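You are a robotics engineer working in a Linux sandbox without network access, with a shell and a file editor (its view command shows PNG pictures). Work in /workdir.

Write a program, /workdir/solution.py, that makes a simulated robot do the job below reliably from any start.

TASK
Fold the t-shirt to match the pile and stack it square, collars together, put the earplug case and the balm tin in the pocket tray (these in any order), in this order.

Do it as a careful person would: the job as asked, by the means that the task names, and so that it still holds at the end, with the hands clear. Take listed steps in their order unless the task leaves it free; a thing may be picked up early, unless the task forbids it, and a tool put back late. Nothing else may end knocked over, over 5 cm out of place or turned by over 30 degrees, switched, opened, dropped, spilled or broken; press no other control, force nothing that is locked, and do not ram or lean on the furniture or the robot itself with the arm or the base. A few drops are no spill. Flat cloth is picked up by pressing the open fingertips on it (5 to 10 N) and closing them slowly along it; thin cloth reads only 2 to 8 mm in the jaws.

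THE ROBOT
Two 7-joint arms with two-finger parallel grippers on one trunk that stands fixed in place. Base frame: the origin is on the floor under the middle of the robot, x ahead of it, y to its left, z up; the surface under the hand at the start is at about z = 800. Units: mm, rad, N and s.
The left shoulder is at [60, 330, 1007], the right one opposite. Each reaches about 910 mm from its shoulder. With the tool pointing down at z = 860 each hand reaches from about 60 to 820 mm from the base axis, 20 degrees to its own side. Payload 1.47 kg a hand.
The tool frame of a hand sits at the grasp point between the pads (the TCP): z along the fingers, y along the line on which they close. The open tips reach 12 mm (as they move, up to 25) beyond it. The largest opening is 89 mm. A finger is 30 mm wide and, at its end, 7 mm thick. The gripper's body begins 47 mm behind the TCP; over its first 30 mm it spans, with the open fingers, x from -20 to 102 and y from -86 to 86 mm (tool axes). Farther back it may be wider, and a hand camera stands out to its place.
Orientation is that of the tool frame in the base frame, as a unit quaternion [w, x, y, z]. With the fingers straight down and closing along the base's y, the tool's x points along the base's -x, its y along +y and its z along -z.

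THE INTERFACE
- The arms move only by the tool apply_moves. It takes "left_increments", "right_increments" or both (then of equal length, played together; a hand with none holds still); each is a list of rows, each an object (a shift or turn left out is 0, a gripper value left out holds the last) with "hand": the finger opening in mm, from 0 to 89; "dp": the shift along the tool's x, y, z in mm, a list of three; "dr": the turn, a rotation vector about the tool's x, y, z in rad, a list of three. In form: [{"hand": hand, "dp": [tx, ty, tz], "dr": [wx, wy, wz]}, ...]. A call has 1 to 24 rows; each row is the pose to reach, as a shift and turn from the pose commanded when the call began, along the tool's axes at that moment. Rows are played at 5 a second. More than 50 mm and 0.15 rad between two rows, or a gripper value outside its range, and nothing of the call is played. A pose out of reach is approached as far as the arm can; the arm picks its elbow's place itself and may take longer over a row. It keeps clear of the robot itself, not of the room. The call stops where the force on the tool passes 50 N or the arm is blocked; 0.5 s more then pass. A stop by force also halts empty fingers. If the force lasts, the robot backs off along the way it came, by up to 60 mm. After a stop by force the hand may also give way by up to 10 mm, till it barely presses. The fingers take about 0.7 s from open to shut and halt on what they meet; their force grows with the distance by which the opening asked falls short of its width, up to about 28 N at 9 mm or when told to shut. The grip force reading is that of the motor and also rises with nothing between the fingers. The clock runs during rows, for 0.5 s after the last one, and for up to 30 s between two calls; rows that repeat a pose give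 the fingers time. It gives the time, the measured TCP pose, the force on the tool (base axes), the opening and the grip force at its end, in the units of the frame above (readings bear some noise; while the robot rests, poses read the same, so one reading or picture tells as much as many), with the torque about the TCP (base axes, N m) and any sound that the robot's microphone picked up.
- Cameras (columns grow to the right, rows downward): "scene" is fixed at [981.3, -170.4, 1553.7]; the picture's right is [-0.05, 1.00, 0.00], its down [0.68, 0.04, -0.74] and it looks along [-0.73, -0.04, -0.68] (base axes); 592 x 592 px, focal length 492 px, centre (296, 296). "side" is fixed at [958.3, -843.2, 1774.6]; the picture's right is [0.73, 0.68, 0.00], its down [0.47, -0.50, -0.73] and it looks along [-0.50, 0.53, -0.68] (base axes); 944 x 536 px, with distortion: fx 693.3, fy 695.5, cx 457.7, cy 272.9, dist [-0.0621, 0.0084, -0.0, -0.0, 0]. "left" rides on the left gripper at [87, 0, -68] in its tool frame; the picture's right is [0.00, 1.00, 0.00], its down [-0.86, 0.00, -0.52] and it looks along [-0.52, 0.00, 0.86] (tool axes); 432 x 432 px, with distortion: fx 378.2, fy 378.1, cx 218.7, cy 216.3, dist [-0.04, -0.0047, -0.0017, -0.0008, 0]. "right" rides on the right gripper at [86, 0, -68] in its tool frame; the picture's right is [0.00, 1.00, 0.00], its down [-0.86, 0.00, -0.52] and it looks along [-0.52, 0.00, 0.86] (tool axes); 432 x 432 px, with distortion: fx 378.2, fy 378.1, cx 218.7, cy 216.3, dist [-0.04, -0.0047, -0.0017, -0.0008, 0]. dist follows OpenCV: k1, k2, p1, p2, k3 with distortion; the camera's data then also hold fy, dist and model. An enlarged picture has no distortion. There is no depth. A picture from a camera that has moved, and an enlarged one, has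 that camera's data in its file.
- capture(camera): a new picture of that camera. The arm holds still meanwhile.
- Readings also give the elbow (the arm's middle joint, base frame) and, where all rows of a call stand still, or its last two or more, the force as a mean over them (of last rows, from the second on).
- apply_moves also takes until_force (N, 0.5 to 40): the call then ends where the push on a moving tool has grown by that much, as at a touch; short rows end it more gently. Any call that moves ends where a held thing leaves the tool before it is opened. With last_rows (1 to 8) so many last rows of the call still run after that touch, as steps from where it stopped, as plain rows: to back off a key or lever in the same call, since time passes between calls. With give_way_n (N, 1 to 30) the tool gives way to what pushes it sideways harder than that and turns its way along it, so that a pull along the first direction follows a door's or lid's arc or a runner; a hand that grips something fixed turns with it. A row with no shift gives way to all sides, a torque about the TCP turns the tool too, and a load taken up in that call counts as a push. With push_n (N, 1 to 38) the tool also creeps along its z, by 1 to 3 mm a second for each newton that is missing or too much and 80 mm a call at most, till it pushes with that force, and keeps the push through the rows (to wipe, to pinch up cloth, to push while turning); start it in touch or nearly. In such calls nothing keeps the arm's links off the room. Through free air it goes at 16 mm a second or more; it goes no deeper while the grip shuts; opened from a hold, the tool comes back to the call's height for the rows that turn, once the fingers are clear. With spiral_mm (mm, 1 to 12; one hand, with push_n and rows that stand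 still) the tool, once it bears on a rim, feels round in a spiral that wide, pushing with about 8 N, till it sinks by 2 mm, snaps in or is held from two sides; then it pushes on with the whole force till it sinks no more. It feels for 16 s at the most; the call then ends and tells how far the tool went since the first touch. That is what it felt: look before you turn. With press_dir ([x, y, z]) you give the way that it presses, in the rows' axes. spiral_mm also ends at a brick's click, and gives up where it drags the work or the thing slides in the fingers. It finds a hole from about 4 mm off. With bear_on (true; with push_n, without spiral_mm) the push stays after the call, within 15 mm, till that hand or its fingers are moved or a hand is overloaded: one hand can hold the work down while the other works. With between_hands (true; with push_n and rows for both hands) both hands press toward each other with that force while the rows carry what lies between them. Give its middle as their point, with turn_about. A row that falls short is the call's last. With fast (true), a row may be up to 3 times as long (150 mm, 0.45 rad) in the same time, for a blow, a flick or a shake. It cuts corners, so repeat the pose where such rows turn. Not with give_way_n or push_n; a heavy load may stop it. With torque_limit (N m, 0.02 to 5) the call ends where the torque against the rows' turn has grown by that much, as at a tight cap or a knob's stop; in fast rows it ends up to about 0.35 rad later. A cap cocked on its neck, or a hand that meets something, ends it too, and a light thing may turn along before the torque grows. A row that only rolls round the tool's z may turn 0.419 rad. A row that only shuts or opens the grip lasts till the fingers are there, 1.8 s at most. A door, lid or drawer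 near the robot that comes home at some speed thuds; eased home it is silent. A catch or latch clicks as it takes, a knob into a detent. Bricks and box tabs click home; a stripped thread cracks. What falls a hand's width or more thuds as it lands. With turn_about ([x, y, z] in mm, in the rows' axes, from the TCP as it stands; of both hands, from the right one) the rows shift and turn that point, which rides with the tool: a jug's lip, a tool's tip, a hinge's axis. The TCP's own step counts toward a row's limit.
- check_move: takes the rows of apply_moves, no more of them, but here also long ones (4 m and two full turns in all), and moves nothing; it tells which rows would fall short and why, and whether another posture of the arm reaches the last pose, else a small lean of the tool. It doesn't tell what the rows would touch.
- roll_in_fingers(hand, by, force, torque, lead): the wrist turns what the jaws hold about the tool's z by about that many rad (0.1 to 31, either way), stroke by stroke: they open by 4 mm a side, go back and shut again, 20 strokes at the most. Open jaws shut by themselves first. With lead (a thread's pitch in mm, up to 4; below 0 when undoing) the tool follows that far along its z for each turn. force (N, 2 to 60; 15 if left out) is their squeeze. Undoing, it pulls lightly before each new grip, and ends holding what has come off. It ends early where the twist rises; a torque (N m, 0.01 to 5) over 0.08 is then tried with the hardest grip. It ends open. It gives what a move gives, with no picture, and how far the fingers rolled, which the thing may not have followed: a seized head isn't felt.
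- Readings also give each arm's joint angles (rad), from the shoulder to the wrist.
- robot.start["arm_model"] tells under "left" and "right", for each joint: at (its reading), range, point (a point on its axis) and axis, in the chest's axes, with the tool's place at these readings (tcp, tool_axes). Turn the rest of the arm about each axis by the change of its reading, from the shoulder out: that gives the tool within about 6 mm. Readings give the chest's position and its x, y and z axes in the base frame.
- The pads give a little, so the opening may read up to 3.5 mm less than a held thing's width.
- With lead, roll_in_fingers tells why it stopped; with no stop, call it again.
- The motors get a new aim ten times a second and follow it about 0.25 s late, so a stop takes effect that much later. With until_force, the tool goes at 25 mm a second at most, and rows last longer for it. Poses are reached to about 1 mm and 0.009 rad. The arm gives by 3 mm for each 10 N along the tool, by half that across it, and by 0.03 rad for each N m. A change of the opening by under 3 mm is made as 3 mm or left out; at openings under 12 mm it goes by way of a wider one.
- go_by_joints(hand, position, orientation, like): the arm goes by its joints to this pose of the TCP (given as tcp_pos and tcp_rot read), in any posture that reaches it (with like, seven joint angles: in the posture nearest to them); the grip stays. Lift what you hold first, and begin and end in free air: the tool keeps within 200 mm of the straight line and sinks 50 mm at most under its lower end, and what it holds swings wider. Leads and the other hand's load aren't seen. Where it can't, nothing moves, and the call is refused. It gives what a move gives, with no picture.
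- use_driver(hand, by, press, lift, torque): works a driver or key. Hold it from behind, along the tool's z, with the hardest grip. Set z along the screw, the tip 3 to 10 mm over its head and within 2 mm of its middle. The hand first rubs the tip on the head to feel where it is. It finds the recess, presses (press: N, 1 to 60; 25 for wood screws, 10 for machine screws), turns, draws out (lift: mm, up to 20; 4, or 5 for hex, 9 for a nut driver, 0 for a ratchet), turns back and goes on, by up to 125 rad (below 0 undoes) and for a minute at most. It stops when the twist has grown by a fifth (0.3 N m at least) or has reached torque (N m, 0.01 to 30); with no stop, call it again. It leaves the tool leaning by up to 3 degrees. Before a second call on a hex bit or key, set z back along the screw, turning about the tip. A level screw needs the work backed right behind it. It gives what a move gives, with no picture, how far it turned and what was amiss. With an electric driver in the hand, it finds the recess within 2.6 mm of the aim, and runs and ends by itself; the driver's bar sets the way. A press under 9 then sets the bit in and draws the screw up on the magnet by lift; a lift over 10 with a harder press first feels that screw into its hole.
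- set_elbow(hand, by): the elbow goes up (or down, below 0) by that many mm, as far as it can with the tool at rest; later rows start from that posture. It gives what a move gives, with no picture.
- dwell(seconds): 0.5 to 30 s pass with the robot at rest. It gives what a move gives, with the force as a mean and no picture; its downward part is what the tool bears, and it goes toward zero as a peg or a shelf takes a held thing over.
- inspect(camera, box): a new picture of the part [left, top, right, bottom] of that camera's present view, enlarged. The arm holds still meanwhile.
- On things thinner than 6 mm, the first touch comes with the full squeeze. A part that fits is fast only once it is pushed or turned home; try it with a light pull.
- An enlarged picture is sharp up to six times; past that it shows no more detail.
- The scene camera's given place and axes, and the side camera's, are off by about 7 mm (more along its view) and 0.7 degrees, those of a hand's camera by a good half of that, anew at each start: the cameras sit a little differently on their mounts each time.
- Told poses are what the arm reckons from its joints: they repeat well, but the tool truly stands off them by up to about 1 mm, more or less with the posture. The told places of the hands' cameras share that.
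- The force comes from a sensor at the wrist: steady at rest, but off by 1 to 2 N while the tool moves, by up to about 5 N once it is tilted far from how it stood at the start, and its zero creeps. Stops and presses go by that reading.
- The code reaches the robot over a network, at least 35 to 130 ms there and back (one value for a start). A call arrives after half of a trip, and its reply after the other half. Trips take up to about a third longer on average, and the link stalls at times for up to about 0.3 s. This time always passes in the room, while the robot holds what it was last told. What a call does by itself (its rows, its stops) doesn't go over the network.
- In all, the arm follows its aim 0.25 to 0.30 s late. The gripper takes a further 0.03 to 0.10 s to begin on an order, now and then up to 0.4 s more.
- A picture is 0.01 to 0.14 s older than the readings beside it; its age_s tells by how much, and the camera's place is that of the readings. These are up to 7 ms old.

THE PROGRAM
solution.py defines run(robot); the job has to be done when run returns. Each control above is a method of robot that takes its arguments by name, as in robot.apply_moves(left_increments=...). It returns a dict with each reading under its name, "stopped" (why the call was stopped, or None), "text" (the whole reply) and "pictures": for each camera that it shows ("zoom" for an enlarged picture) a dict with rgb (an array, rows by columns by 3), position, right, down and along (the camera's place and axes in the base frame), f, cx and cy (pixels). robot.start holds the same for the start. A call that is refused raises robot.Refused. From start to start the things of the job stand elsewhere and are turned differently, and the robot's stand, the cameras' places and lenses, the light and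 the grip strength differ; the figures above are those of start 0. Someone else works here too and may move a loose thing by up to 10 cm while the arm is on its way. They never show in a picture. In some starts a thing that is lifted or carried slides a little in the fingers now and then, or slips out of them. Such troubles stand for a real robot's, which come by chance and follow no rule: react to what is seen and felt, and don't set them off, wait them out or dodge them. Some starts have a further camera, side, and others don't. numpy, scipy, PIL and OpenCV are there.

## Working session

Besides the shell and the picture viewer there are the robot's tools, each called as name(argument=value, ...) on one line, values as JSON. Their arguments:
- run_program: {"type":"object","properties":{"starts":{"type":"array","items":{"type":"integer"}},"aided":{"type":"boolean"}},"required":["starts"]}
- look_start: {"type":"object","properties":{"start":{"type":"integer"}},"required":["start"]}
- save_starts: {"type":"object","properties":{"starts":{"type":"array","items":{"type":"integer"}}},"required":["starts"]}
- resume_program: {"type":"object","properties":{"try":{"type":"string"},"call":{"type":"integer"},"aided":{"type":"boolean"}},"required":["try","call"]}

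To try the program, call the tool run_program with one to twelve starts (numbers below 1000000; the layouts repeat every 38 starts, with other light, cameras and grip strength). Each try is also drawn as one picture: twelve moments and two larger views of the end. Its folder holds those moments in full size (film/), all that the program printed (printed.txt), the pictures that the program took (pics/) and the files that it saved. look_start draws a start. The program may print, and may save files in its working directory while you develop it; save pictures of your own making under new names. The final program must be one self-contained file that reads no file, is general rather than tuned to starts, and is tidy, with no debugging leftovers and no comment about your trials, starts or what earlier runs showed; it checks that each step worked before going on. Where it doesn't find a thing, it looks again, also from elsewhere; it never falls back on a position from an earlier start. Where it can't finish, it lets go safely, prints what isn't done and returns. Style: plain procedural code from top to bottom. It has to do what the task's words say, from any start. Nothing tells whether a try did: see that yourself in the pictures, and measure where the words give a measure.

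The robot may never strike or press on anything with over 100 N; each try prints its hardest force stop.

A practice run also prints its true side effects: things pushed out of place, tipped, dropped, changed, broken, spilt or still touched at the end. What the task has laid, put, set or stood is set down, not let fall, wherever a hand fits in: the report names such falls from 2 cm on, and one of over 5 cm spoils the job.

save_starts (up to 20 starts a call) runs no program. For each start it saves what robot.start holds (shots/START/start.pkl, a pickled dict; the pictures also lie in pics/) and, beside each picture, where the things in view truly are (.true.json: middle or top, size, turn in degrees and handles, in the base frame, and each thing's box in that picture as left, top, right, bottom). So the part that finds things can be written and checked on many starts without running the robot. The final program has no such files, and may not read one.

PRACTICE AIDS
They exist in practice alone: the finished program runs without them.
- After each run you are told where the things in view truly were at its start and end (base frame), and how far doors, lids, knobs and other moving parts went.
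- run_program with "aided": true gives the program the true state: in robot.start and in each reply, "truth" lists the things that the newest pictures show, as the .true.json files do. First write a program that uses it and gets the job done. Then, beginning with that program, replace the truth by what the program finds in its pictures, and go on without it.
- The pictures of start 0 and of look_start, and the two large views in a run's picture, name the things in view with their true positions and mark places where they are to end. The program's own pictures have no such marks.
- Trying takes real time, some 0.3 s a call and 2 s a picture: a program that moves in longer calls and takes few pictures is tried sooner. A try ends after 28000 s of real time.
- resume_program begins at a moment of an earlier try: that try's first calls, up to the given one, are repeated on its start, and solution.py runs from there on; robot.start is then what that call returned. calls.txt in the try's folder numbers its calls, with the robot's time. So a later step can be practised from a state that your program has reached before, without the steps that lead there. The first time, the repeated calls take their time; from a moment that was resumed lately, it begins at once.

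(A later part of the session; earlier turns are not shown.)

```bash
cd /workdir; ls; ls my; wc -l my/final.py; cat my/final.py
```

```text
my
pics
runs
shots
solution.py
start0
L.py
airv.py
arm.py
core.py
dev.py
e1.py
e2.py
e3.py
e4.py
e5.py
e6.py
e7.py
f1.py
f2.py
final.py
fit.py
fit2.py
kin.py
lib0.py
m1.png
m2.png
m3.png
m4.png
mm.py
mock.py
montage.py
ob.py
om.py
om2.py
pk.py
pv.py
stubs.py
sum.sh
t1.py
t2.py
t3.py
t4.py
t5.py
t6.py
t7.py
t8.py
things.py
truths.py
v.png
v2.png
vis.py
1030 my/final.py
"""Fold the t-shirt onto its pile, then put the balm tin and the earplug case in the pocket tray.

The pile stands out of the left arm's reach, so it is slid between the arms, the shirt is
folded on top of it, and the whole pile is pushed back to its place.

A place is a pair (xy, heading in degrees). For the pile and the shirt the heading points to
the collar; s runs that way from the middle and t to the left of it. Lengths are in mm.
"""
from itertools import product

import cv2
import numpy as np
from scipy.spatial.transform import Rotation, Slerp

HANDS = ('left', 'right')
TABLE = 800.0
PILE_TOP = 839.0
PILE_HALF = (186.0, 143.0)    # half the pile's length and width
SPINE = -183.0                # where the hands lay the cross fold, along the pile
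DRILL = 430.0                 # how far behind the bench's near edge the drill's bit ends
REACH = 628.0                 # how far from its shoulder a wrist is let go
S = {}                        # the robot, its latest readings, the commanded poses, what was seen


class Trouble(Exception):
    """A step did not work out."""


# ---------------------------------------------------------------- geometry

def way(deg):
    return np.array([np.cos(np.radians(deg)), np.sin(np.radians(deg))])


def heading(v):
    return np.degrees(np.arctan2(v[1], v[0]))


def wrap(deg):
    return (deg + 180) % 360 - 180


def on(place, s, t):
    """The point s ahead of a place and t to its left."""
    return place[0] + s * way(place[1]) + t * way(place[1] + 90)


def within(place, xy):
    """The s and t of points, seen from a place."""
    return (xy - place[0]) @ np.array([way(place[1]), way(place[1] + 90)]).T


def at(xy, z):
    return np.array([xy[0], xy[1], z], float)


def spin(axis, deg):
    axis = np.asarray(axis, float)
    return cv2.Rodrigues(axis / np.linalg.norm(axis) * np.radians(deg))[0]


def tool(yaw, pitch=0.0):
    """Fingers down with the camera on the side `yaw`; `pitch` leans them toward that side."""
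    return spin([0, 0, 1], yaw) @ spin([0, 1, 0], -pitch) @ np.diag([1.0, -1.0, -1.0])


def trail(motion, deg):
    """The tilt that makes the fingers trail behind a hand going the way `motion`."""
    return spin(at(way(motion + 90), 0), deg)


def angle_between(A, B):
    return Rotation.from_matrix(A.T @ B).magnitude()


def tip(opening):
    """How far the fingertips stand beyond the TCP."""
    return np.sqrt(55 ** 2 - (opening / 2 - 9) ** 2) - 30


def fingers_on(xy, z, R, opening):
    """The pose in which the open fingertips touch the height z at xy."""
    return at(xy, z + 15 * abs(R[2, 0]) + (opening / 2 + 7) * abs(R[2, 1])) - R[:, 2] * tip(opening), R


def holding(xy, z, R):
    """The pose in which pinched cloth leaves the jaws at xy and z."""
    return at(xy, z) - 18 * R[:, 2], R


# ---------------------------------------------------------------- the arms

def load_arms(start):
    C, c = np.array(start['chest axes']).T, np.array(start['chest position'])
    S['arm'] = {}
    for h, m in start['arm_model'].items():
        axes = np.array(m['axis']) @ C.T
        S['arm'][h] = dict(q=np.array(m['at']), limits=np.array(m['range']),
                           points=np.array(m['point']) @ C.T + c,
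                           axes=axes / np.linalg.norm(axes, axis=1)[:, None],
                           p=C @ m['tcp'] + c, R=C @ np.array(m['tool_axes']).T)


def shoulder(h):
    return np.array([60.0, 330.0 if h == 'left' else -330.0, 1007.0])


def from_shoulder(h, xy):
    return xy - shoulder(h)[:2]


def forward(h, q):
    """The tool's pose and the joints' points and axes at the joint angles q."""
    m, R, t, points, axes = S['arm'][h], np.eye(3), np.zeros(3), [], []
    for i in range(7):
        points.append(R @ m['points'][i] + t)
        axes.append(R @ m['axes'][i])
        turn = cv2.Rodrigues(m['axes'][i] * (q[i] - m['q'][i]))[0]
        t, R = t + R @ (m['points'][i] - turn @ m['points'][i]), R @ turn
    return R @ m['p'] + t, R @ m['R'], np.array(points), np.array(axes)


def plain_posture(h, p, R, out):
    """Joint angles for a pose, with the wrist unwound and the elbow up or swung out by `out` rad."""
    limits, found = S['arm'][h]['limits'], []
    azimuth = np.radians(heading(p - 247 * R[:, 2] - shoulder(h))) * (-1 if h == 'left' else 1)
    for roll in (0, -2, 2):
        rest = np.array([azimuth - out, 0.2 + 0.4 * abs(out), out, 1.4, 0, 1.5, roll])
        q = rest.copy()
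        for k in range(60):
            pq, Rq, points, axes = forward(h, q)
            error = np.r_[(p - pq) / 300, Rotation.from_matrix(R @ Rq.T).as_rotvec()]
            J = np.r_[np.cross(axes, pq - points).T / 300, axes.T]
            inverse = J.T @ np.linalg.inv(J @ J.T + 2e-3 * np.eye(6))
            dq = inverse @ error + (0.3 * (np.eye(7) - inverse @ J) @ (rest - q) if k < 45 else 0)
            q = np.clip(q + dq * min(1, 0.4 / (np.abs(dq).max() + 1e-9)), limits[:, 0] + 0.05, limits[:, 1] - 0.05)
        found.append((1000 * np.abs(error).max() + 0.2 * abs(q[6]) + abs(q[2] - out) + abs(q[4]), q.tolist()))
    return min(found)[1]


def stretch(h, p, R):
    """Distance of the wrist from the shoulder that a pose needs."""
    w = np.asarray(p) - 247 * R[:, 2] - shoulder(h)
    along = w @ R[:, 2]
    return np.hypot(along, np.sqrt(max(w @ w - along ** 2, 0)) - 76)


def lean(h, p, R):
    """R, leaned outward by as much as it takes to reach p."""
    if stretch(h, p, R) <= REACH:
        return R
    out = np.asarray(p) - shoulder(h)
    axis = np.cross(R[:, 2], out)
    low, high = 0.0, max(np.degrees(np.arccos(R[:, 2] @ out / np.linalg.norm(out))) - 17, 0.0)
    for _ in range(10):
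        mid = (low + high) / 2
        low, high = (low, mid) if stretch(h, p, spin(axis, mid) @ R) <= REACH else (mid, high)
    return spin(axis, high) @ R


def note(reply, resync=False):
    """Keep a reply's readings; follow them where the arm is not where it was sent."""
    S['now'] = reply
    for h in HANDS:
        p, q = np.array(reply[h + '_tcp_pos'], float), reply[h + '_tcp_rot']
        R = Rotation.from_quat([q[1], q[2], q[3], q[0]]).as_matrix()
        if resync or np.linalg.norm(S[h][0] - p) > 9 or angle_between(S[h][1], R) > 0.06:
            S[h] = (p, R)
    return reply


def gap(h):
    return S['now'][h + '_finger_gap']


def between(a, b, t):
    return a[0] + (b[0] - a[0]) * t, Slerp([0, 1], Rotation.from_matrix([a[1], b[1]]))(t).as_matrix()


def rows_needed(a, b, step, turn):
    return max(1, int(np.ceil(max(np.linalg.norm(b[0] - a[0]) / step, angle_between(a[1], b[1]) / turn))))


def play(paths, **options):
    """Send paths (hand: list of (position, rotation, opening)), adding rows where a step is too long."""
    count, k = len(next(iter(paths.values()))), 0
    while k < count:
        rows, last = {h: [] for h in paths}, {h: S[h] for h in paths}
        for _ in range(24):
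            n = max(rows_needed(last[h], paths[h][k], 49, 0.147) for h in paths)
            for h, path in paths.items():
                last[h] = between(last[h], path[k], 1 / n)
                row = {'dp': (S[h][1].T @ (last[h][0] - S[h][0])).tolist(),
                       'dr': Rotation.from_matrix(S[h][1].T @ last[h][1]).as_rotvec().tolist()}
                if path[k][2] is not None:
                    row['hand'] = float(path[k][2])
                rows[h].append(row)
            k += n == 1
            if k == count:
                break
        reply = S['robot'].apply_moves(**{h + '_increments': rows[h] for h in paths}, **options)
        S.update(last)
        note(reply, bool(reply['stopped']) or 'push_n' in options)
        if reply['stopped']:
            return reply['stopped']
        if 'push_n' not in options and any(np.linalg.norm(S[h][0] - last[h][0]) > 25 for h in paths):
            return 'a pose is out of reach'
    return None


def route(step=45, **hands):
    """Paths through waypoints (position, rotation[, opening]); None keeps what was there."""
    hands = {h: w if isinstance(w, list) else [w] for h, w in hands.items()}
    here, paths = {h: S[h] for h in hands}, {h: [] for h in hands}
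    for k in range(max(map(len, hands.values()))):
        goal = {}
        for h, waypoints in hands.items():
            p, R, opening = (*waypoints[min(k, len(waypoints) - 1)], None)[:3]
            p = here[h][0] if p is None else np.array(p, float)
            goal[h] = (p, lean(h, p, here[h][1] if R is None else R), opening)
        n = max(rows_needed(here[h], goal[h], step, 0.135) for h in hands)
        for h in hands:
            for i in range(n):
                p, R = between(here[h], goal[h], (i + 1) / n)
                paths[h].append((p, lean(h, p, R), goal[h][2]))
            here[h] = goal[h]
    return paths


def eased(paths):
    """The paths averaged over a second, which is how long hanging cloth takes to swing to and fro."""
    out = {}
    for h, path in paths.items():
        path = [(*S[h], None)] * 4 + path + path[-1:] * 4
        points = [np.mean([row[0] for row in path[k - 2:k + 3]], axis=0) for k in range(2, len(path) - 2)]
        out[h] = [(p, lean(h, p, row[1]), row[2]) for p, row in zip(points, path[2:])]
    return out


def move(step=45, **hands):
    """A move of empty hands; one that is cut short, other than by force, is taken up once more."""
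    paths = route(step, **hands)
    stopped = play(paths)
    if stopped and 'force' not in stopped:
        play(route(step, **{h: path[-1] for h, path in paths.items()}))


def carry(step=45, ease=False, **hands):
    """A move that has to run to its end."""
    paths = route(step, **hands)
    stopped = play(eased(paths) if ease else paths)
    if stopped:
        raise Trouble(stopped)


def swing_to(h, p, R, out=0.0):
    """Go to a pose by the joints, into a known posture."""
    p = np.array(p, float)
    R = lean(h, p, R)
    x, y, z, w = Rotation.from_matrix(R).as_quat()
    for _ in range(2):
        try:
            note(S['robot'].go_by_joints(hand=h, position=p.tolist(), orientation=[w, x, y, z],
                                         like=plain_posture(h, p, R, out)), True)
            return
        except S['robot'].Refused:
            move(**{h: (p, None)})
    move(**{h: (p, R)})


def closing(pose, opening):
    """Rows that shut the jaws slowly while the fingertips stay at their depth."""
    p, R = pose
    gaps = list(np.linspace(opening, 0, 5)[1:]) + [0, 0]
    return [(p - R[:, 2] * (tip(g) - tip(opening)) + R[:, 0] * 0.6 * (-1) ** k, R, g) for k, g in enumerate(gaps)]


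def has_cloth(h):
    return 1.0 <= gap(h) < 25


def pinch(press=8, elbow=0.7, **spots):
    """Pinch up flat cloth; spots are hand=(xy, height of the cloth, yaw, least pitch, opening)."""
    poses = {}
    for h, (xy, z, yaw, least, opening) in sorted(spots.items(), reverse=True):
        for pitch in range(least, 62, 2):
            poses[h] = fingers_on(xy, z, tool(yaw, pitch), opening)
            if stretch(h, *poses[h]) <= REACH:
                break
        if len(spots) == 2:
            aside, out = ([0, 140], 0.7) if h == 'left' else ([-20, -100], elbow)
            swing_to(h, at(xy + aside, 1080), poses[h][1], out)
    for _ in range(3):
        carry(**{h: [(p + [0, 0, 55], R, spots[h][4]), (p + [0, 0, 22], R)] for h, (p, R) in poses.items()})
        free = {h: S['now'][h + '_force'][2] for h in poses}
        carry(12, **poses)
        for _ in range(4):
            missing = {h: press - (S['now'][h + '_force'][2] - free[h]) for h in poses}
            poses = {h: (p - [0, 0, np.clip(0.35 * missing[h], -6, 3)], R) for h, (p, R) in poses.items()}
            if max(missing.values()) < press - 2.5:
                break
            carry(**poses)
        play({h: [(*poses[h], None)] + closing(poses[h], spots[h][4]) for h in poses})
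        poses = {h: pose for h, pose in poses.items() if not has_cloth(h)}
        if not poses:
            return
    raise Trouble('the fingers get no cloth')


def let_go(*hands, opening=45, back=70):
    """Open the jaws and draw the fingers off the cloth."""
    paths = {}
    for h in hands:
        p, R = S[h]
        points = [p + [0, 0, 1 + k] for k in range(3)]
        points += [p - R[:, 2] * back * t + [0, 0, 3 + 20 * t] for t in (0.25, 0.6, 1)]
        paths[h] = [(q, lean(h, q, R), opening) for q in points]
    play(paths)


# ---------------------------------------------------------------- pictures

CELL = 2.0
GRID = np.stack(np.meshgrid(np.arange(50, 1150, CELL), np.arange(-1200, 450, CELL), indexing='ij'), -1)


def photo(h):
    cam = dict(S['robot'].capture(camera=h)['pictures'][h])
    cam.update({key: np.asarray(cam[key], float) for key in ('position', 'right', 'down', 'along')})
    cam['cx'], cam['cy'] = np.array([cam['cx'], cam['cy']]) + S['skew'][h]
    return cam


def project(cam, points):
    d = np.asarray(points, float) - cam['position']
    depth = np.maximum(d @ cam['along'], 1e-3)
    x, y = d @ cam['right'] / depth, d @ cam['down'] / depth
    if cam.get('dist') is not None:
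        k1, k2, p1, p2, k3 = cam['dist']
        r = np.minimum(x * x + y * y, 1.5)
        s = 1 + r * (k1 + r * (k2 + r * k3))
        x, y = x * s + 2 * p1 * x * y + p2 * (r + 2 * x * x), y * s + p1 * (r + 2 * y * y) + 2 * p2 * x * y
    return np.stack([cam['f'] * x + cam['cx'] - 0.5, cam.get('fy', cam['f']) * y + cam['cy'] - 0.5], -1)


def ray(cam, pixel):
    K = np.array([[cam['f'], 0, cam['cx'] - 0.5], [0, cam.get('fy', cam['f']), cam['cy'] - 0.5], [0, 0, 1]])
    dist = np.array(cam['dist'] if cam.get('dist') is not None else [0.0] * 5, float)
    x, y = cv2.undistortPoints(np.asarray(pixel, float).reshape(1, 1, 2), K, dist).ravel()
    return x * cam['right'] + y * cam['down'] + cam['along']


def ground(cam, pixel, z):
    d = ray(cam, pixel)
    return (cam['position'] + d * (z - cam['position'][2]) / d[2])[:2]


def triangulate(cams, pixels):
    """The point that the pixels show, and by how many pixels they disagree."""
    A, b = np.zeros((3, 3)), np.zeros(3)
    for cam, pixel in zip(cams, pixels):
        d = ray(cam, pixel)
        across = np.eye(3) - np.outer(d, d) / (d @ d)
        A, b = A + across, b + across @ cam['position']
    point = np.linalg.lstsq(A, b, rcond=None)[0]
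    return point, max(np.linalg.norm(project(cam, point) - pixel) for cam, pixel in zip(cams, pixels))


def blue(rgb):
    """The mask of the shirts' colour."""
    r, g, b = np.moveaxis(cv2.blur(rgb, (3, 3)).astype(np.float32), -1, 0)
    mask = ((b - r > 0.06 * (b + r) + 2) & (b > g)).astype(np.uint8)
    return cv2.morphologyEx(mask, cv2.MORPH_OPEN, np.ones((3, 3), np.uint8))
< truncated lines 428-785 >
...n(shirt, pile[0]), pile[1] - shirt[1]
    for _ in range(6):
        s, t = within(pile, home[0])
        if max(s, -t) < 9:
            break
        expected = shove(pile, (home[0] + ([-4, 25] if -t > 120 else [0, 0]), home[1]))
        shirt = see_shirt('right', expected[0], PILE_TOP + 14, 480)
        pile = (on(shirt, *offset), shirt[1] + askew)
    if np.linalg.norm(pile[0] - home[0]) > 45 or abs(pile[1] - home[1]) > 25:
        raise Trouble('the pile is not back in its place')
    return pile, shirt


# ---------------------------------------------------------------- spreading the shirt

def rest_left():
    move(left=([380, 300, 1120], tool(-30, 15), 89))


def rest_right():
    move(right=([400, -520, 1150], tool(0, 10), 89))


def see_heap(cam, pile, near):
    """The middle of the crumpled shirt beside the pile, or None."""
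    s, t = np.moveaxis(np.abs(within(pile, GRID)), -1, 0)
    heap = (plan_view(cam, TABLE + 50)[1] == 1) & ((s > 200) | (t > 150)) & (np.linalg.norm(GRID - near, axis=-1) < 240)
    return GRID[heap].mean(0) - [4, 14] if heap.sum() * CELL ** 2 > 8000 else None


def take_heap(pile):
    """Pick the crumpled shirt up by its middle and hold it high in the right hand."""
    near = on(pile, -60, 215)
    for height in (470, 470, 600, 470, 600, 470):
        middle = see_heap(look_down(near, height, 30), pile, near)
        if middle is None:
            continue
        moved, near = np.linalg.norm(middle - near), middle
        if moved > 60:
            continue
        grasp = (at(middle, TABLE + 90), tool(90))
        carry(right=(at(middle, 1010), tool(90), 60))
        play({'right': route(right=grasp)['right'] + closing(grasp, 60)})
        if has_cloth('right'):
            carry(ease=True, right=[(at(middle, 1050), None), (at(middle, 1290), tool(28)), ([430, -540, 1350], tool(28))])
            return
        move(right=(at(middle, 1010), None, 60))
    raise Trouble('the crumpled shirt cannot be picked up')


def hanging_corners(cam):
    """The pixels where cloth that hangs into a picture from above has a low corner."""
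    corners = []
    for outline in cv2.findContours(blue(cam['rgb']) & unhidden(cam), cv2.RETR_EXTERNAL, cv2.CHAIN_APPROX_NONE)[0]:
        pixels = outline[:, 0]
        if (pixels[:, 1] < 5).sum() >= 30:
            low = pixels @ [0.4, 1]
            around = np.max([np.roll(low, k) for k in range(-12, 13)], axis=0)
            corners += list(pixels[(low >= around) & (pixels[:, 1] > 10)])
    return corners


def first_cuff():
    """Take the cuff that hangs toward the left hand out of the air."""
    grip = np.array([430.0, -400, 1350])
    expected, level, R = grip + [-15, 70, -395], tool(-80, 87), tool(-80, 75)
    swing_to('left', [420, 60, 1080], tool(-80, 70), 0.5)
    carry(left=(expected + [0, 265, 65], level, 89))
    carry(ease=True, right=(grip, tool(28)))
    for distance in (135, 135, 170, 135):
        cams = []
        for aside in (-45, 45):
            move(left=(expected - distance * level[:, 2] + [aside, 5, -10], level, 89))
            cams.append(photo('left'))
        points = [triangulate(cams, pair) for pair in product(*map(hanging_corners, cams))]
        points = [p for p, doubt in points if doubt < 4 and np.linalg.norm(p - expected) < 65]
        if not points:
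            continue
        cuff = min(points, key=lambda p: p[2] + np.linalg.norm(p - expected) / 2) + [24, 2, 22]
        play({'left': route(30, left=[(cuff - 80 * R[:, 2], R), (cuff, R)])['left'] + closing((cuff, R), 89)})
        if has_cloth('left'):
            return
    raise Trouble('no cuff can be taken')


def second_cuff(pile):
    """Trail the shirt out to the right of the pile and pinch up the other cuff, which then lies farthest out."""
    def over(x, y, z):
        return at(pile[0] + [x, y], z)
    carry(left=[(S['left'][0] + [0, 110, 150], None), (over(-170, 0, 1230), tool(-80, 70)),
                (over(-55, 125, 1150), tool(-80, 60)), (over(60, 250, 1110), tool(-80, 50))],
          right=[(None, None), (over(-140, -350, 1225), tool(-20)),
                 (over(25, -192, 1030), tool(-20)), (over(190, -35, 915), tool(-20))])
    let_go('right', opening=70, back=90)
    for offset, height in (([-30, -250], 450), ([0, -300], 560), ([-80, -200], 560)):
        cloth = GRID[plan_view(look_down(pile[0] + offset, height, 0), TABLE + 4)[1] == 1]
        sleeve = cloth[(within(pile, cloth)[:, 1] < -205) & (np.linalg.norm(cloth - pile[0] - [0, -280], axis=1) < 220)]
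        if len(sleeve) > 100:
            corner = sleeve[np.argmax(sleeve @ way(-100))]
            inward = heading(cloth[np.linalg.norm(cloth - corner, axis=1) < 50].mean(0) - corner)
            pinch(right=(corner + 24 * way(inward), TABLE + 3, np.clip(inward, 20, 110), 0, 60))
            return
    raise Trouble('the second cuff is not in sight')


def span():
    """Half the distance between the two pinches."""
    left, right = (S[h][0] + 18 * S[h][1][:, 2] for h in HANDS)
    return np.linalg.norm(left - right) / 2


def lay_by_cuffs(pile):
    """Stretch the shirt between the hands and draw it over the pile; gives the middle between the cuffs."""
    aside = -80
    end = np.clip(S['bench'][0] + DRILL - 100 - on(pile, 0, 273)[0], 60, 130)
    start = max(end - 480, (215 - on(pile, 0, aside + 300)[0]) / way(pile[1])[0])

    def hands(*stops):
        return {'left': [(at(on(pile, s, aside + half), z), tool(pile[1] - 90, pitch)) for s, z, half, pitch, _ in stops],
                'right': [(at(on(pile, s, aside - half), z), tool(pile[1] + 75, pitch)) for s, z, half, _, pitch in stops]}
    high = hands((start + 120, 1350, 280, 50, 40))
    carry(left=[(None, None)] + high['left'], right=[(S['right'][0] + [0, 0, 120], None)] + high['right'])
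    carry(20, **hands((start + 120, 1350, 315, 50, 40)))
    play(route(6, **hands((start + 120, 1350, 370, 50, 40))), until_force=3)
    half = np.linalg.norm(S['left'][0] - S['right'][0]) / 2 - 6
    if half < 325 or not all(map(has_cloth, HANDS)):
        raise Trouble('the hands do not hold the two cuffs')
    carry(**hands((start, 1340, half, 50, 40), (start, min(1330, PILE_TOP + 0.93 * (end - start)), half, 50, 40),
                  (end - 120, 965, half, 60, 15), (end, 895, half, 60, 5)))
    let_go('left', 'right')
    move(left=[(S['left'][0] + [-60, 60, 30], None), ([380, 300, 1120], tool(-30, 15), 89)],
         right=[(S['right'][0] + [-30, 0, 80], None), (at(on(pile, 50, -150), 1250), tool(20, 30), 89)])
    return on(pile, end, aside), pile[1]


# ---------------------------------------------------------------- folding

def measure_flat(pile, cuffs):
    """The ends of the line across the spread shirt along which it is folded in half.

    The shirt lies face up, with its shoulders turned back along the line between the cuffs.
    """
    for back, height in ((-130, 640), (-170, 680), (-90, 680)):
        cam = look_down(on(cuffs, back, 0), height, pile[1])
        on_bench, on_pile = plan_view(cam, TABLE + 3)[1], plan_view(cam, PILE_TOP)[1]
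        left = edge(on_pile, on(cuffs, -190, 0), pile[1] + 90, (-70, 70), 120, 330)
        right = edge(on_bench, on(cuffs, -190, 0), pile[1] - 90, (-70, 70), 120, 330)
        if not left or not right:
            continue
        angle = (left[1] + right[1]) / 2
        side = (right[0], angle)
        width = within(side, left[0])[1]
        middle = (on(side, within(side, cuffs[0])[0], width / 2), angle)
        shoulders = rim(on_bench, middle[0], angle, np.linspace(-150, -80, 8), -80, 150)
        if abs(width - 460) < 45 and abs(left[1] - right[1] - 180) < 20 and np.isfinite(shoulders).any():
            line = (on(middle, np.nanmedian(shoulders) - 190, 0), angle)
            return meet(left, line), meet(right, line)
    raise Trouble('the shirt does not lie flat')


def clear_view(pile):
    move(left=[(S['left'][0] + [20, 20, 70], None), ([400, 160, 1080], tool(-60, 20), 89)],
         right=[(S['right'][0] + [0, 0, 70], None), (at(on(pile, 60, -100), 1150), None)])
    swing_to('right', at(on(pile, -30, -40), 1230), tool(0, 30))


def cross_fold(pile, left, right):
    """Lift the shirt by the line between left and right and lay it down double, its chest on top.

    It is laid off to the right, so that the line of its left side fold comes to lie well on the pile.
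    """
    line = ((left + right) / 2, heading(left - right) - 90)
    inset = max(33, within(pile, left)[1] - 126)
    flat, half = np.linalg.norm(left - right) / 2 - inset, 238 - inset
    pinch(left=(on(line, 0, flat), PILE_TOP + 3, line[1] - 90, 15, 60),
          right=(on(line, 0, -flat), TABLE + 3, line[1] - 90, 0, 60))
    spine = (on(pile, SPINE, -66), pile[1])

    def hands(*stops):
        return {h: [holding(on(place, s, side * t), z, trail(place[1] + 180, tilt) @ tool(place[1] - 90, pitch))
                    for place, s, t, z, tilt in stops] for h, side, pitch in (('left', 1, 15), ('right', -1, 0))}
    carry(ease=True, **hands((line, 0, flat + 3, 920, 0), (line, 40, half - 4, 1120, 0), (spine, 330, half - 4, 1235, 0)))
    play(route(3, **hands((spine, 330, half + 20, 1235, 0))), until_force=2)
    if not all(map(has_cloth, HANDS)):
        raise Trouble('the shirt has left the fingers')
    half = span() - 6
    carry(**hands((spine, 372, half, 1225, 0), (spine, 350, half, 1182, 0), (spine, 200, half, 1032, 7),
                  (spine, 60, half, 905, 15), (spine, 2, half, 852, 15)))
    let_go('left', 'right')
    clear_view(pile)
    shirt = see_shirt('right', pile[0], PILE_TOP + 4, 620, 0)
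    back = within(shirt, spine[0])[0]
    if abs(back + 175) > 40 or abs(shirt[1] - pile[1]) > 15:
        raise Trouble('the shirt is not folded in half')
    return shirt, back


#        pinch: opening, t on the shirt;  laying: tilt, added height, last t, last tilt
SIDE = {'left': (66, 156, 55, 8, 129, 35),
        'right': (80, 134, -40, -9, 109, 4)}
DOWN, UP = 433, 133       # height minus t on the way down, height plus t on the way back


def side_folds(pile, shirt, back):
    """Fold both sides under in one go; `back` is where the cross fold lies along the shirt.

    Both layers are pinched at the two ends of the left fold line and lifted till the shirt hangs free.
    Going down to the right, the hands lay its right side on the pile. Coming back, they lay the middle
    over that, and the left side, which hangs under the fingers, is tucked in.
    """
    along = {'left': back + 24, 'right': min(444 + 2 * back, back + 279)}
    pinch(9, 0.9, **{h: (on(shirt, along[h], SIDE[h][1]), PILE_TOP + 5, shirt[1], 8 * (h == 'left'), SIDE[h][0])
                     for h in HANDS})
    upright = {h: spin([0, 0, 1], pile[1] - shirt[1]) @ S[h][1] for h in HANDS}
    s = {h: along[h] - back / 2 - 85 + taut for h, taut in zip(HANDS, (-1, 1))}

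    def tilted(h, t, height, tilt):
        return holding(on(pile, s[h], t), PILE_TOP + height, trail(pile[1] + 90, tilt) @ upright[h])

    def pose(h, t, height, tilt):
        """The hand tilts about the fold line as far as it needs to get there, so as not to twist the cloth."""
        tilts = range(int(tilt), 92) if h == 'left' else range(-85, int(tilt) + 1)
        tilt = min(tilts, key=lambda a: abs(a - tilt) + 4 * max(stretch(h, *tilted(h, t, height, a)) - REACH + 3, 0))
        R = lean(h, *tilted(h, t, height, tilt))
        return holding(on(pile, s[h], t), PILE_TOP + height, R)

    lift, lay, fold = {}, {}, {}
    for h, (_, across, tilt, rise, last, last_tilt) in SIDE.items():
        first, turn, level = within(pile, on(shirt, 0, across))[1], (UP - DOWN) / 2 - 25, (UP + DOWN) / 2
        while turn < -90 and stretch(h, *pose(h, turn, level + rise, tilt)) > REACH:
            turn += 3
        half = max(tilt, 0) * 0.3 + tilt / 2
        lift[h] = [pose(h, first, 70, max(tilt, 0) * 0.45), pose(h, first, 300 + rise, max(tilt, tilt / 2)),
                   pose(h, 535 - DOWN, 430 + rise, tilt), pose(h, 535 - DOWN, 535 + rise, tilt)]
        lay[h] = [pose(h, height - DOWN, height + rise, tilt) for height in (430, 335)] + [pose(h, turn, level + rise, tilt)]
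        fold[h] = [pose(h, UP - level + 28, level - 28 + rise, tilt), pose(h, UP - 168, 168, half),
                   pose(h, last - 55, 72, last_tilt * 1.15 * (h == 'left')), pose(h, last, 25, last_tilt)]
    carry(32, True, **lift)
    if not all(map(has_cloth, HANDS)):
        raise Trouble('the shirt has left the fingers')
    carry(30, True, **lay)
    carry(30, True, **fold)
    let_go('left', 'right', opening=35)
    clear_view(pile)
    return see_shirt('right', pile[0], PILE_TOP + 14, 480, 0)


def is_square(pile, shirt):
    """Whether the shirt lies centred on the pile with nothing of it standing out."""
    cloth = plan_view(look_down(on(pile, -30, 0), 520), PILE_TOP + 15)[1]
    ends = [rim(cloth, pile[0], pile[1] + side, np.linspace(-0.95, 0.95, 21) * PILE_HALF[1 - k % 2], 80, 300) - PILE_HALF[k % 2]
            for k, side in enumerate((0, 90, 180, 270))]
    return np.linalg.norm(shirt[0] - pile[0]) < 25 and abs(shirt[1] - pile[1]) < 10 and not np.any(np.array(ends) > 25)


# ---------------------------------------------------------------- the job

def give_up():
    """Lay down on the bench whatever the hands hold, and raise them."""
    low = {}
    for h in HANDS:
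        p, R = S[h]
        if has_cloth(h) and p[2] > 900:
            x = np.clip(p[0], S['bench'][0] + 150, S['bench'][0] + DRILL - 120)
            low[h] = [([x, p[1], p[2]], R), ([x, p[1], 900], tool(heading(R[:2, 0] + R[:2, 2]), 30))]
    if low:
        move(30, **low)
    move(**{h: [(None, None, min(gap(h) + 25, 89))] * 3 + [(at(S[h][0], max(S[h][0][2], 1000)), None)] for h in HANDS})


def run(robot):
    S.update(robot=robot, skew={h: np.zeros(2) for h in HANDS})
    note(robot.start, True)
    load_arms(robot.start)
    undone = ['the t-shirt folded and stacked square', 'the pile back in its place',
              'the balm tin in the tray', 'the earplug case in the tray']
    try:
        home = survey()
        goal = work_place(home)
        pile = fetch(home, goal)
        take_heap(pile)
        pile = place_pile(pile, goal)
        first_cuff()
        second_cuff(pile)
        cuffs = lay_by_cuffs(pile)
        shirt, back = cross_fold(pile, *measure_flat(pile, cuffs))
        shirt = side_folds(pile, shirt, back)
        pile, shirt = push_home(pile, shirt, home)
        undone.remove('the pile back in its place')
        if is_square(pile, shirt):
            undone.remove('the t-shirt folded and stacked square')
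        rest_right()
        put_away('tin', 'case')
        undone.remove('the balm tin in the tray')
        put_away('case', 'tin')
        undone.remove('the earplug case in the tray')
    except (Trouble, robot.Refused) as trouble:
        print('Stopped:', trouble)
        give_up()
    print('Not done: ' + ', '.join(undone) if undone else 'All done.')
```

```bash
cd /workdir; sed -n 425,790p my/final.py
```

```text
    """The straight edge that ends the cloth that way, as a point on it and its normal; or None."""
    across = np.linspace(*span, 31)
    depth = rim(cloth, origin, outward, across, near, far)
    best = np.zeros(len(across), bool)
    for i in range(len(across)):
        for j in range(i + 6, len(across)):
            slope = (depth[j] - depth[i]) / (across[j] - across[i])
            fits = np.abs(depth[i] + slope * (across - across[i]) - depth) < 4
            if abs(slope) < 0.45 and fits.sum() > best.sum():
                best = fits
    if best.sum() < 6:
        return None
    slope, offset = np.polyfit(across[best], depth[best], 1)
    middle = across[best].mean()
    return on((origin, outward), offset + slope * middle, middle), outward - np.degrees(np.arctan(slope))


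def meet(a, b):
    """Where two lines cross that are each given by a point and a normal."""
    normals = np.array([way(a[1]), way(b[1])])
    return np.linalg.solve(normals, [normals[0] @ a[0], normals[1] @ b[0]])


def emblem(cam, z, near, radius):
    """The place of a folded shirt, from the yellow peak and the white words on its chest; or None."""
    rgb, cloth = plan_view(cam, z)
    r, _, b = np.moveaxis(rgb.astype(np.float32), -1, 0)
    inside = cv2.erode((cloth == 1).astype(np.uint8), np.ones((9, 9), np.uint8)) > 0
    inside &= np.linalg.norm(GRID - near, axis=-1) < radius
    if not inside.any():
        return None
    printed = inside & (r > 1.6 * np.median(r[inside]) + 20)
    peak, words = GRID[printed & (b < 0.72 * r)], GRID[printed & (b > 0.85 * r)]
    if len(peak) < 25 or len(words) < 100:
        return None
    upright = np.linalg.eigh(np.cov(words.T))[1][:, 0]
    angle = heading(upright * np.sign(upright @ (peak.mean(0) - words.mean(0)))) + 0.5
    return on((peak.mean(0), angle), 21, -1.5), angle


def see_shirt(h, near, z, height=470, yaw=None):
    """Look for the topmost folded shirt where it should be, then from places around."""
    for offset, rise in (([-35, 0], 0), ([-35, -90], 100), ([-35, 90], 100), ([-100, 0], 150)):
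        place = emblem(look_down(near + offset, min(height + rise, 660), yaw, h), z, near, 220)
        if place:
            return place
    raise Trouble('no folded shirt is in sight where one should be')


# ---------------------------------------------------------------- the bench and the small things

THINGS = {        # range of hue, least saturation, height of the top, length, width
    'tray': ((32, 56), 0.6, 825, 130, 100),
    'case': ((8, 31), 0.65, 818, 50, 36),
    'tin': ((85, 160), 0.22, 819, 46, 46)}


def find(name, cam):
    """A thing's middle and the heading of its long side, or None."""
    (low, high), least, z, length, width = THINGS[name]
    hsv = cv2.cvtColor(cv2.GaussianBlur(plan_view(cam, z)[0], (3, 3), 0), cv2.COLOR_RGB2HSV)
    mask = cv2.inRange(hsv, (int(np.ceil(low / 2)), int(255 * least) + 1, 26), (high // 2, 255, 255))
    mask = cv2.morphologyEx(mask, cv2.MORPH_OPEN, cv2.getStructuringElement(cv2.MORPH_CROSS, (3, 3)))
    mask = cv2.morphologyEx(mask, cv2.MORPH_CLOSE, np.ones((5, 5), np.uint8))
    best, found = 20, None
    for outline in cv2.findContours(mask, cv2.RETR_EXTERNAL, cv2.CHAIN_APPROX_NONE)[0]:
        middle, (a, b), angle = cv2.minAreaRect(GRID[outline[:, 0, 1], outline[:, 0, 0]].astype(np.float32))
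        misfit = max(abs(max(a, b) - length), abs(min(a, b) - width))
        if misfit < best and cv2.contourArea(outline) * CELL ** 2 > 0.6 * a * b:
            best, found = misfit, (np.array(middle), angle + 90 * (b > a))
    return found


def sight(name, h, near):
    """Look for a thing from above where it should be, then from places around."""
    for offset, height in (([0, 0], 430), ([0, 0], 580), ([70, -120], 580), ([0, 120], 580), ([150, 0], 580)):
        place = find(name, look_down(near + offset, height, None, h))
        if place:
            return place
    raise Trouble('the %s is not in sight' % name)


def true_up(h, tray):
    """Measure how a hand's camera sits askew, by looking at the tray from two sides."""
    for _ in range(2):
        places, slopes = [], []
        for side in (50, -50):
            cam = look_down(tray[0], 400, heading(from_shoulder(h, tray[0])) + side, h)
            tray = find('tray', cam) or sight('tray', h, tray[0])
            pixel = project(cam, at(tray[0], 825))
            places.append(tray[0])
            slopes.append(np.array([ground(cam, pixel + step, 825) - tray[0] for step in np.eye(2)]).T)
        skew = np.linalg.solve(slopes[0] - slopes[1], places[0] - places[1])
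        if np.linalg.norm(skew) < 16:
            S['skew'][h] = skew
            return tray[0] - slopes[1] @ skew, tray[1]
    return tray


def bench_corner(cam, tray):
    """The bench's near left corner, where the brightness first drops going outward from the tray; or None."""
    rgb = plan_view(cam, TABLE)[0]
    gray = np.where(rgb.any(-1) & np.any(np.abs(within(tray, GRID)) > [76, 61], axis=-1), rgb.mean(-1), np.nan)
    corner, steps = tray[0].copy(), np.arange(50, 300, CELL)
    for axis, outward, span in ((1, 90, (-220, 30)), (0, 180, (0, 170))):
        across = np.arange(*span, 4.0)
        seen = sample(gray, corner + across[:, None, None] * way(outward + 90) + steps[None, :, None] * way(outward))
        drop = np.ma.median(np.ma.masked_invalid(1 - seen[:, 4:] / seen[:, :-4]), axis=0).filled(0)
        if drop.max() < 0.14:
            return None
        first = np.argmax(drop > 0.14)
        corner[axis] += way(outward)[axis] * steps[first + 2 + np.argmax(drop[first:first + 4])]
    return corner


def survey():
    """Find the bench, the small things and the pile. The bench's origin is on its near edge, before the drill."""
    swing_to('right', [400, -520, 1150], tool(0, 10))
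    swing_to('left', [380, 150, 1200], tool(-10, 25))
    tray = true_up('left', sight('tray', 'left', np.array([380.0, 60])))
    for offset in ([40, 20], [0, 60], [60, -20]):
        cam = look_down(tray[0] + offset, 540, 0, 'left')
        tray = find('tray', cam) or tray
        corner = bench_corner(cam, tray)
        if corner is not None:
            break
    else:
        raise Trouble("the bench's corner is not in sight")
    S['bench'] = corner - [0, 252]
    S['seen'] = {name: find(name, cam) or sight(name, 'left', tray[0] + [100, -30]) for name in THINGS}
    swing_to('left', [330, 480, 1150], tool(-40, 30))
    true_up('right', tray)
    roughly = see_shirt('right', S['bench'] + [250, -660], PILE_TOP, 600)
    return see_shirt('right', roughly[0], PILE_TOP)


def room(points, things):
    """How far the points stay from the things."""
    outside = [np.maximum(np.abs(within(place, np.array(points))) - np.array(THINGS[name][3:]) / 2, 0)
               for name, place in things.items()]
    return np.linalg.norm(outside, axis=-1).min()


def in_tray(name, seen):
    return np.all(np.abs(within(seen['tray'], seen[name][0])) < np.array([68, 53]) - THINGS[name][4] / 2)


def grasp_for(name, seen):
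    """The yaw and the width at which the fingers have the most room around a thing."""
    (xy, angle), (length, width) = seen[name], THINGS[name][3:]
    others = {other: place for other, place in seen.items() if other != name}
    if name == 'tin':
        choices = [(yaw, width) for yaw in range(-135, 30, 15)]
    else:
        choices = [((angle + 150) % 180 - 150, width), ((angle + 240) % 180 - 150, length)]

    def merit(choice):
        fingers = [on((xy, choice[0]), s, t * (choice[1] / 2 + 14)) for s in (-15, 0, 15) for t in (-1, 1)]
        return min(room(fingers, others), 9) - abs(choice[0] + 90) / 100
    return max(choices, key=merit)


def set_down(xy, R, floor):
    """Lower what the left hand holds; True if it came to rest at the floor's height."""
    carry(25, left=(at(xy, 864), R))
    stopped = play(route(5, left=(at(xy, floor + 19), R)), until_force=3)
    return S['left'][0][2] < floor + 39 or 'force' not in str(stopped)


def put_away(name, other):
    """Bring a thing into the tray with the left hand, leaving the other one its half of it."""
    for _ in range(7):
        cam = look_down((S['seen'][name][0] + S['seen']['tray'][0]) / 2, 400, -80, 'left')
        seen = S['seen'] = {n: find(n, cam) or sight(n, 'left', place[0]) for n, place in S['seen'].items()}
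        if in_tray(name, seen):
            return
        yaw, width = grasp_for(name, seen)
        xy, R = seen[name][0], tool(yaw)
        carry(left=(at(xy, 900), R, width + 18))
        close_up = find(name, photo('left'))
        if not close_up or np.linalg.norm(close_up[0] - xy) > 9:
            continue
        xy = (xy + close_up[0]) / 2
        carry(left=(at(xy, 858), R))
        if play(route(8, left=(at(xy, 827), R)), until_force=6) and S['left'][0][2] > 834:
            move(left=(at(xy, 900), R))
            continue
        play({'left': [(*S['left'], width - 9)] * 3})
        tray = (seen['tray'][0], seen['tray'][1] % 180 - 180)
        end = np.sign((0 if in_tray(other, seen) else within(tray, xy)[0]) - within(tray, seen[other][0])[0])
        if abs(gap('left') - width) < 7:
            try:
                carry(20, left=(at(xy, 864), R))
                if not set_down(on(tray, 29 * end, 0), tool(tray[1]), TABLE + 4):
                    carry(20, left=(at(S['left'][0], 868), None))
                    set_down(xy, R, TABLE)
            except Trouble as trouble:
                print('The %s is picked up anew: %s' % (name, trouble))
        play({'left': [(*S['left'], width + 14)] * 3})
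        move(left=(at(S['left'][0], 930), None))
    raise Trouble('the %s does not get into the tray' % name)


# ---------------------------------------------------------------- moving the pile

def margin(pile):
    """By how much both hands can work on a pile that lies there, clear of the drill and the small things."""
    def reach(s, t):
        return np.linalg.norm(from_shoulder('left', on(pile, s, t)))

    def bench(s, t):
        return on(pile, s, t) - S['bench']

    def from_drill(s, t):
        return np.linalg.norm(np.maximum([DRILL, 0] - bench(s, t), 0))
    return min(868 - reach(-148, -118), 845 - reach(192, 150), 0.6 * (on(pile, -148, -118)[0] - 360),
               from_drill(232, 150) - 35, from_drill(192, 185) - 20, DRILL - 80 - bench(55, 273)[0],
               bench(-186, -143)[0] + 15, bench(-186, 143)[0] + 15, -35 - bench(40, 143)[1])


def work_place(home):
    """The place between the arms where the shirt is folded on the pile."""
    places = [(S['bench'] + [u, v], angle)
              for angle in range(-6, 16, 3) for u in range(170, 320, 5) for v in range(-300, -150, 5)]
    return max(places, key=lambda p: min(margin(p), 20) - 0.2 * abs(p[1] - home[1]) - 0.35 * max(p[1], 0)
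               + 0.01 * (S['bench'] - p[0])[1])


def slide(h, pile, goal, spot, push):
    """Press the open fingers on a spot of the pile and take it along; a turn needs some way to go."""
    turn, shift = goal[1] - pile[1], goal[0] - pile[0]
    side = way(heading(shift) + 90)
    detour = side * np.sign(side @ way(-30)) * np.sqrt(max((9 * turn) ** 2 - shift @ shift, 0)) / 2
    halfway = (pile[0] + goal[0]) / 2 + detour
    stops = [pile, (halfway, pile[1] + turn / 2), (goal[0] + 7 * way(heading(goal[0] - halfway)), goal[1])]
    yaw = heading(from_shoulder(h, on(pile, *spot))) - pile[1]
    for pitch in range(0, 56, 3):
        poses = [fingers_on(on(stop, *spot), PILE_TOP + 3, tool(yaw + stop[1], pitch), 89) for stop in stops]
        if max(stretch(h, *pose) for pose in poses) < REACH - 5:
            break
    carry(**{h: [(poses[0][0] + [0, 0, 110], poses[0][1], 89), poses[0]]})
    play({h: [(*S[h], None)] * 5}, push_n=push, press_dir=(-S[h][1][2]).tolist())
    sunk = [0, 0, S[h][0][2] - poses[0][0][2]]
    play(route(24, **{h: [(p + sunk, R) for p, R in poses[1:]]}), push_n=push, press_dir=(-S[h][1][2]).tolist())
    move(**{h: (S[h][0] - 50 * S[h][1][:, 2] + [0, 0, 70], None)})


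def fetch(pile, goal):
    """Slide the pile toward the left hand. It shoves the crumpled shirt along, so it stops short of the goal."""
    stop = (np.array([(goal[0][0] + pile[0][0]) / 2, S['bench'][1] - 335]), (goal[1] + pile[1]) / 2)
    for push in (33, 28, 24):
        slide('right', pile, stop, (-70, -10), push)
        pile = see_shirt('right', S['right'][0][:2] + [70, 40], PILE_TOP, yaw=0)
        if np.linalg.norm(pile[0] - stop[0]) < 50:
            return pile
    raise Trouble('the pile does not slide')


def place_pile(pile, goal):
    """Draw the pile the rest of the way with the left hand."""
    swing_to('left', at(pile[0] + [-90, 200], 1090), tool(-50, 30))
    for _ in range(4):
        if margin(pile) > min(margin(goal) - 9, 6):
            break
        spot = min([(s, t) for s in range(-110, -19, 15) for t in range(20, 96, 15)],
                   key=lambda x: np.hypot(*x) + 5 * max(np.linalg.norm(from_shoulder('left', on(pile, *x))) - 800, 0))
        slide('left', pile, goal, spot, 22)
        pile = see_shirt('left', goal[0] + [0, 15], PILE_TOP, 420, heading(from_shoulder('left', goal[0])))
    if margin(pile) < -35:
        raise Trouble('the pile does not come within reach of both hands')
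    return pile


def shove(pile, goal):
    """Push the pile by its left or its near edge toward the goal; gives where it should then be."""
    gyration = 200 ** 2
    shift, turn = within(pile, goal[0]), wrap(goal[1] - pile[1])
    share = min(1, 260 / np.linalg.norm(shift))
    normal, depth, span = (-90, PILE_HALF[1], 125) if -shift[1] > shift[0] else (0, PILE_HALF[0], 85)
    slant = np.clip(wrap(heading(shift) - normal), -20, 20)
    length, centred = share * shift @ way(normal + slant), -depth * np.tan(np.radians(slant))
    across = np.clip(centred - gyration * np.radians(turn * share) / length, -span, span)
    start = (pile[0], pile[1] + normal)
    end = (pile[0] + length * way(start[1] + slant), start[1] + np.degrees((centred - across) * length / gyration))

    def finger_room(aside):
        fingers = [on(start, -depth - s, across + aside + t) for s in (0, 20, 42) for t in (-52, -44, 44, 52)]
        return min(room(fingers, S['seen']), 6) - abs(aside) / 100

    def pose(place, back, z):
        return fingers_on(on(place, -depth - 15 - back, across), z, tool(place[1] + 180, -10), 89)
    across += max(range(-40, 41, 5), key=finger_room)
    p, R = pose(start, 20, TABLE + 3)
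    swing_to('right', p + [0, 0, 170], R)
    carry(right=[(p + [0, 0, 90], R, 89), (p + [0, 0, 42], R)])
    play(route(10, right=(p, R)), until_force=5)
    move(8, right=pose(start, -4, TABLE + 3))
    move(22, right=pose(end, 0, TABLE + 3))
    back = S['right'][0] - 16 * at(way(end[1]), 0)
    move(right=[(back + [0, 0, 5], None), (back + [0, 0, 150], None)])
    return end[0], end[1] - normal


def push_home(pile, shirt, home):
    """Push the pile back to where it stood, following it by the shirt on its top."""
    rest_left()
    offset, askew = within(shirt, pile[0]), pile[1] - shirt[1]
    for _ in range(6):
        s, t = within(pile, home[0])
        if max(s, -t) < 9:
            break
        expected = shove(pile, (home[0] + ([-4, 25] if -t > 120 else [0, 0]), home[1]))
        shirt = see_shirt('right', expected[0], PILE_TOP + 14, 480)
        pile = (on(shirt, *offset), shirt[1] + askew)
    if np.linalg.norm(pile[0] - home[0]) > 45 or abs(pile[1] - home[1]) > 25:
        raise Trouble('the pile is not back in its place')
    return pile, shirt


# ---------------------------------------------------------------- spreading the shirt

def rest_left():
    move(left=([380, 300, 1120], tool(-30, 15), 89))


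def rest_right():
    move(right=([400, -520, 1150], tool(0, 10), 89))


def see_heap(cam, pile, near):
    """The middle of the crumpled shirt beside the pile, or None."""
    s, t = np.moveaxis(np.abs(within(pile, GRID)), -1, 0)
    heap = (plan_view(cam, TABLE + 50)[1] == 1) & ((s > 200) | (t > 150)) & (np.linalg.norm(GRID - near, axis=-1) < 240)
    return GRID[heap].mean(0) - [4, 14] if heap.sum() * CELL ** 2 > 8000 else None


def take_heap(pile):
    """Pick the crumpled shirt up by its middle and hold it high in the right hand."""
    near = on(pile, -60, 215)
    for height in (470, 470, 600, 470, 600, 470):
        middle = see_heap(look_down(near, height, 30), pile, near)
        if middle is None:
            continue
        moved, near = np.linalg.norm(middle - near), middle
        if moved > 60:
            continue
        grasp = (at(middle, TABLE + 90), tool(90))
        carry(right=(at(middle, 1010), tool(90), 60))
        play({'right': route(right=grasp)['right'] + closing(grasp, 60)})
        if has_cloth('right'):
            carry(ease=True, right=[(at(middle, 1050), None), (at(middle, 1290), tool(28)), ([430, -540, 1350], tool(28))])
            return
        move(right=(at(middle, 1010), None, 60))
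    raise Trouble('the crumpled shirt cannot be picked up')


def hanging_corners(cam):
    """The pixels where cloth that hangs into a picture from above has a low corner."""
    corners = []
    for outline in cv2.findContours(blue(cam['rgb']) & unhidden(cam), cv2.RETR_EXTERNAL, cv2.CHAIN_APPROX_NONE)[0]:
        pixels = outline[:, 0]
        if (pixels[:, 1] < 5).sum() >= 30:
            low = pixels @ [0.4, 1]
            around = np.max([np.roll(low, k) for k in range(-12, 13)], axis=0)
            corners += list(pixels[(low >= around) & (pixels[:, 1] > 10)])
    return corners
```

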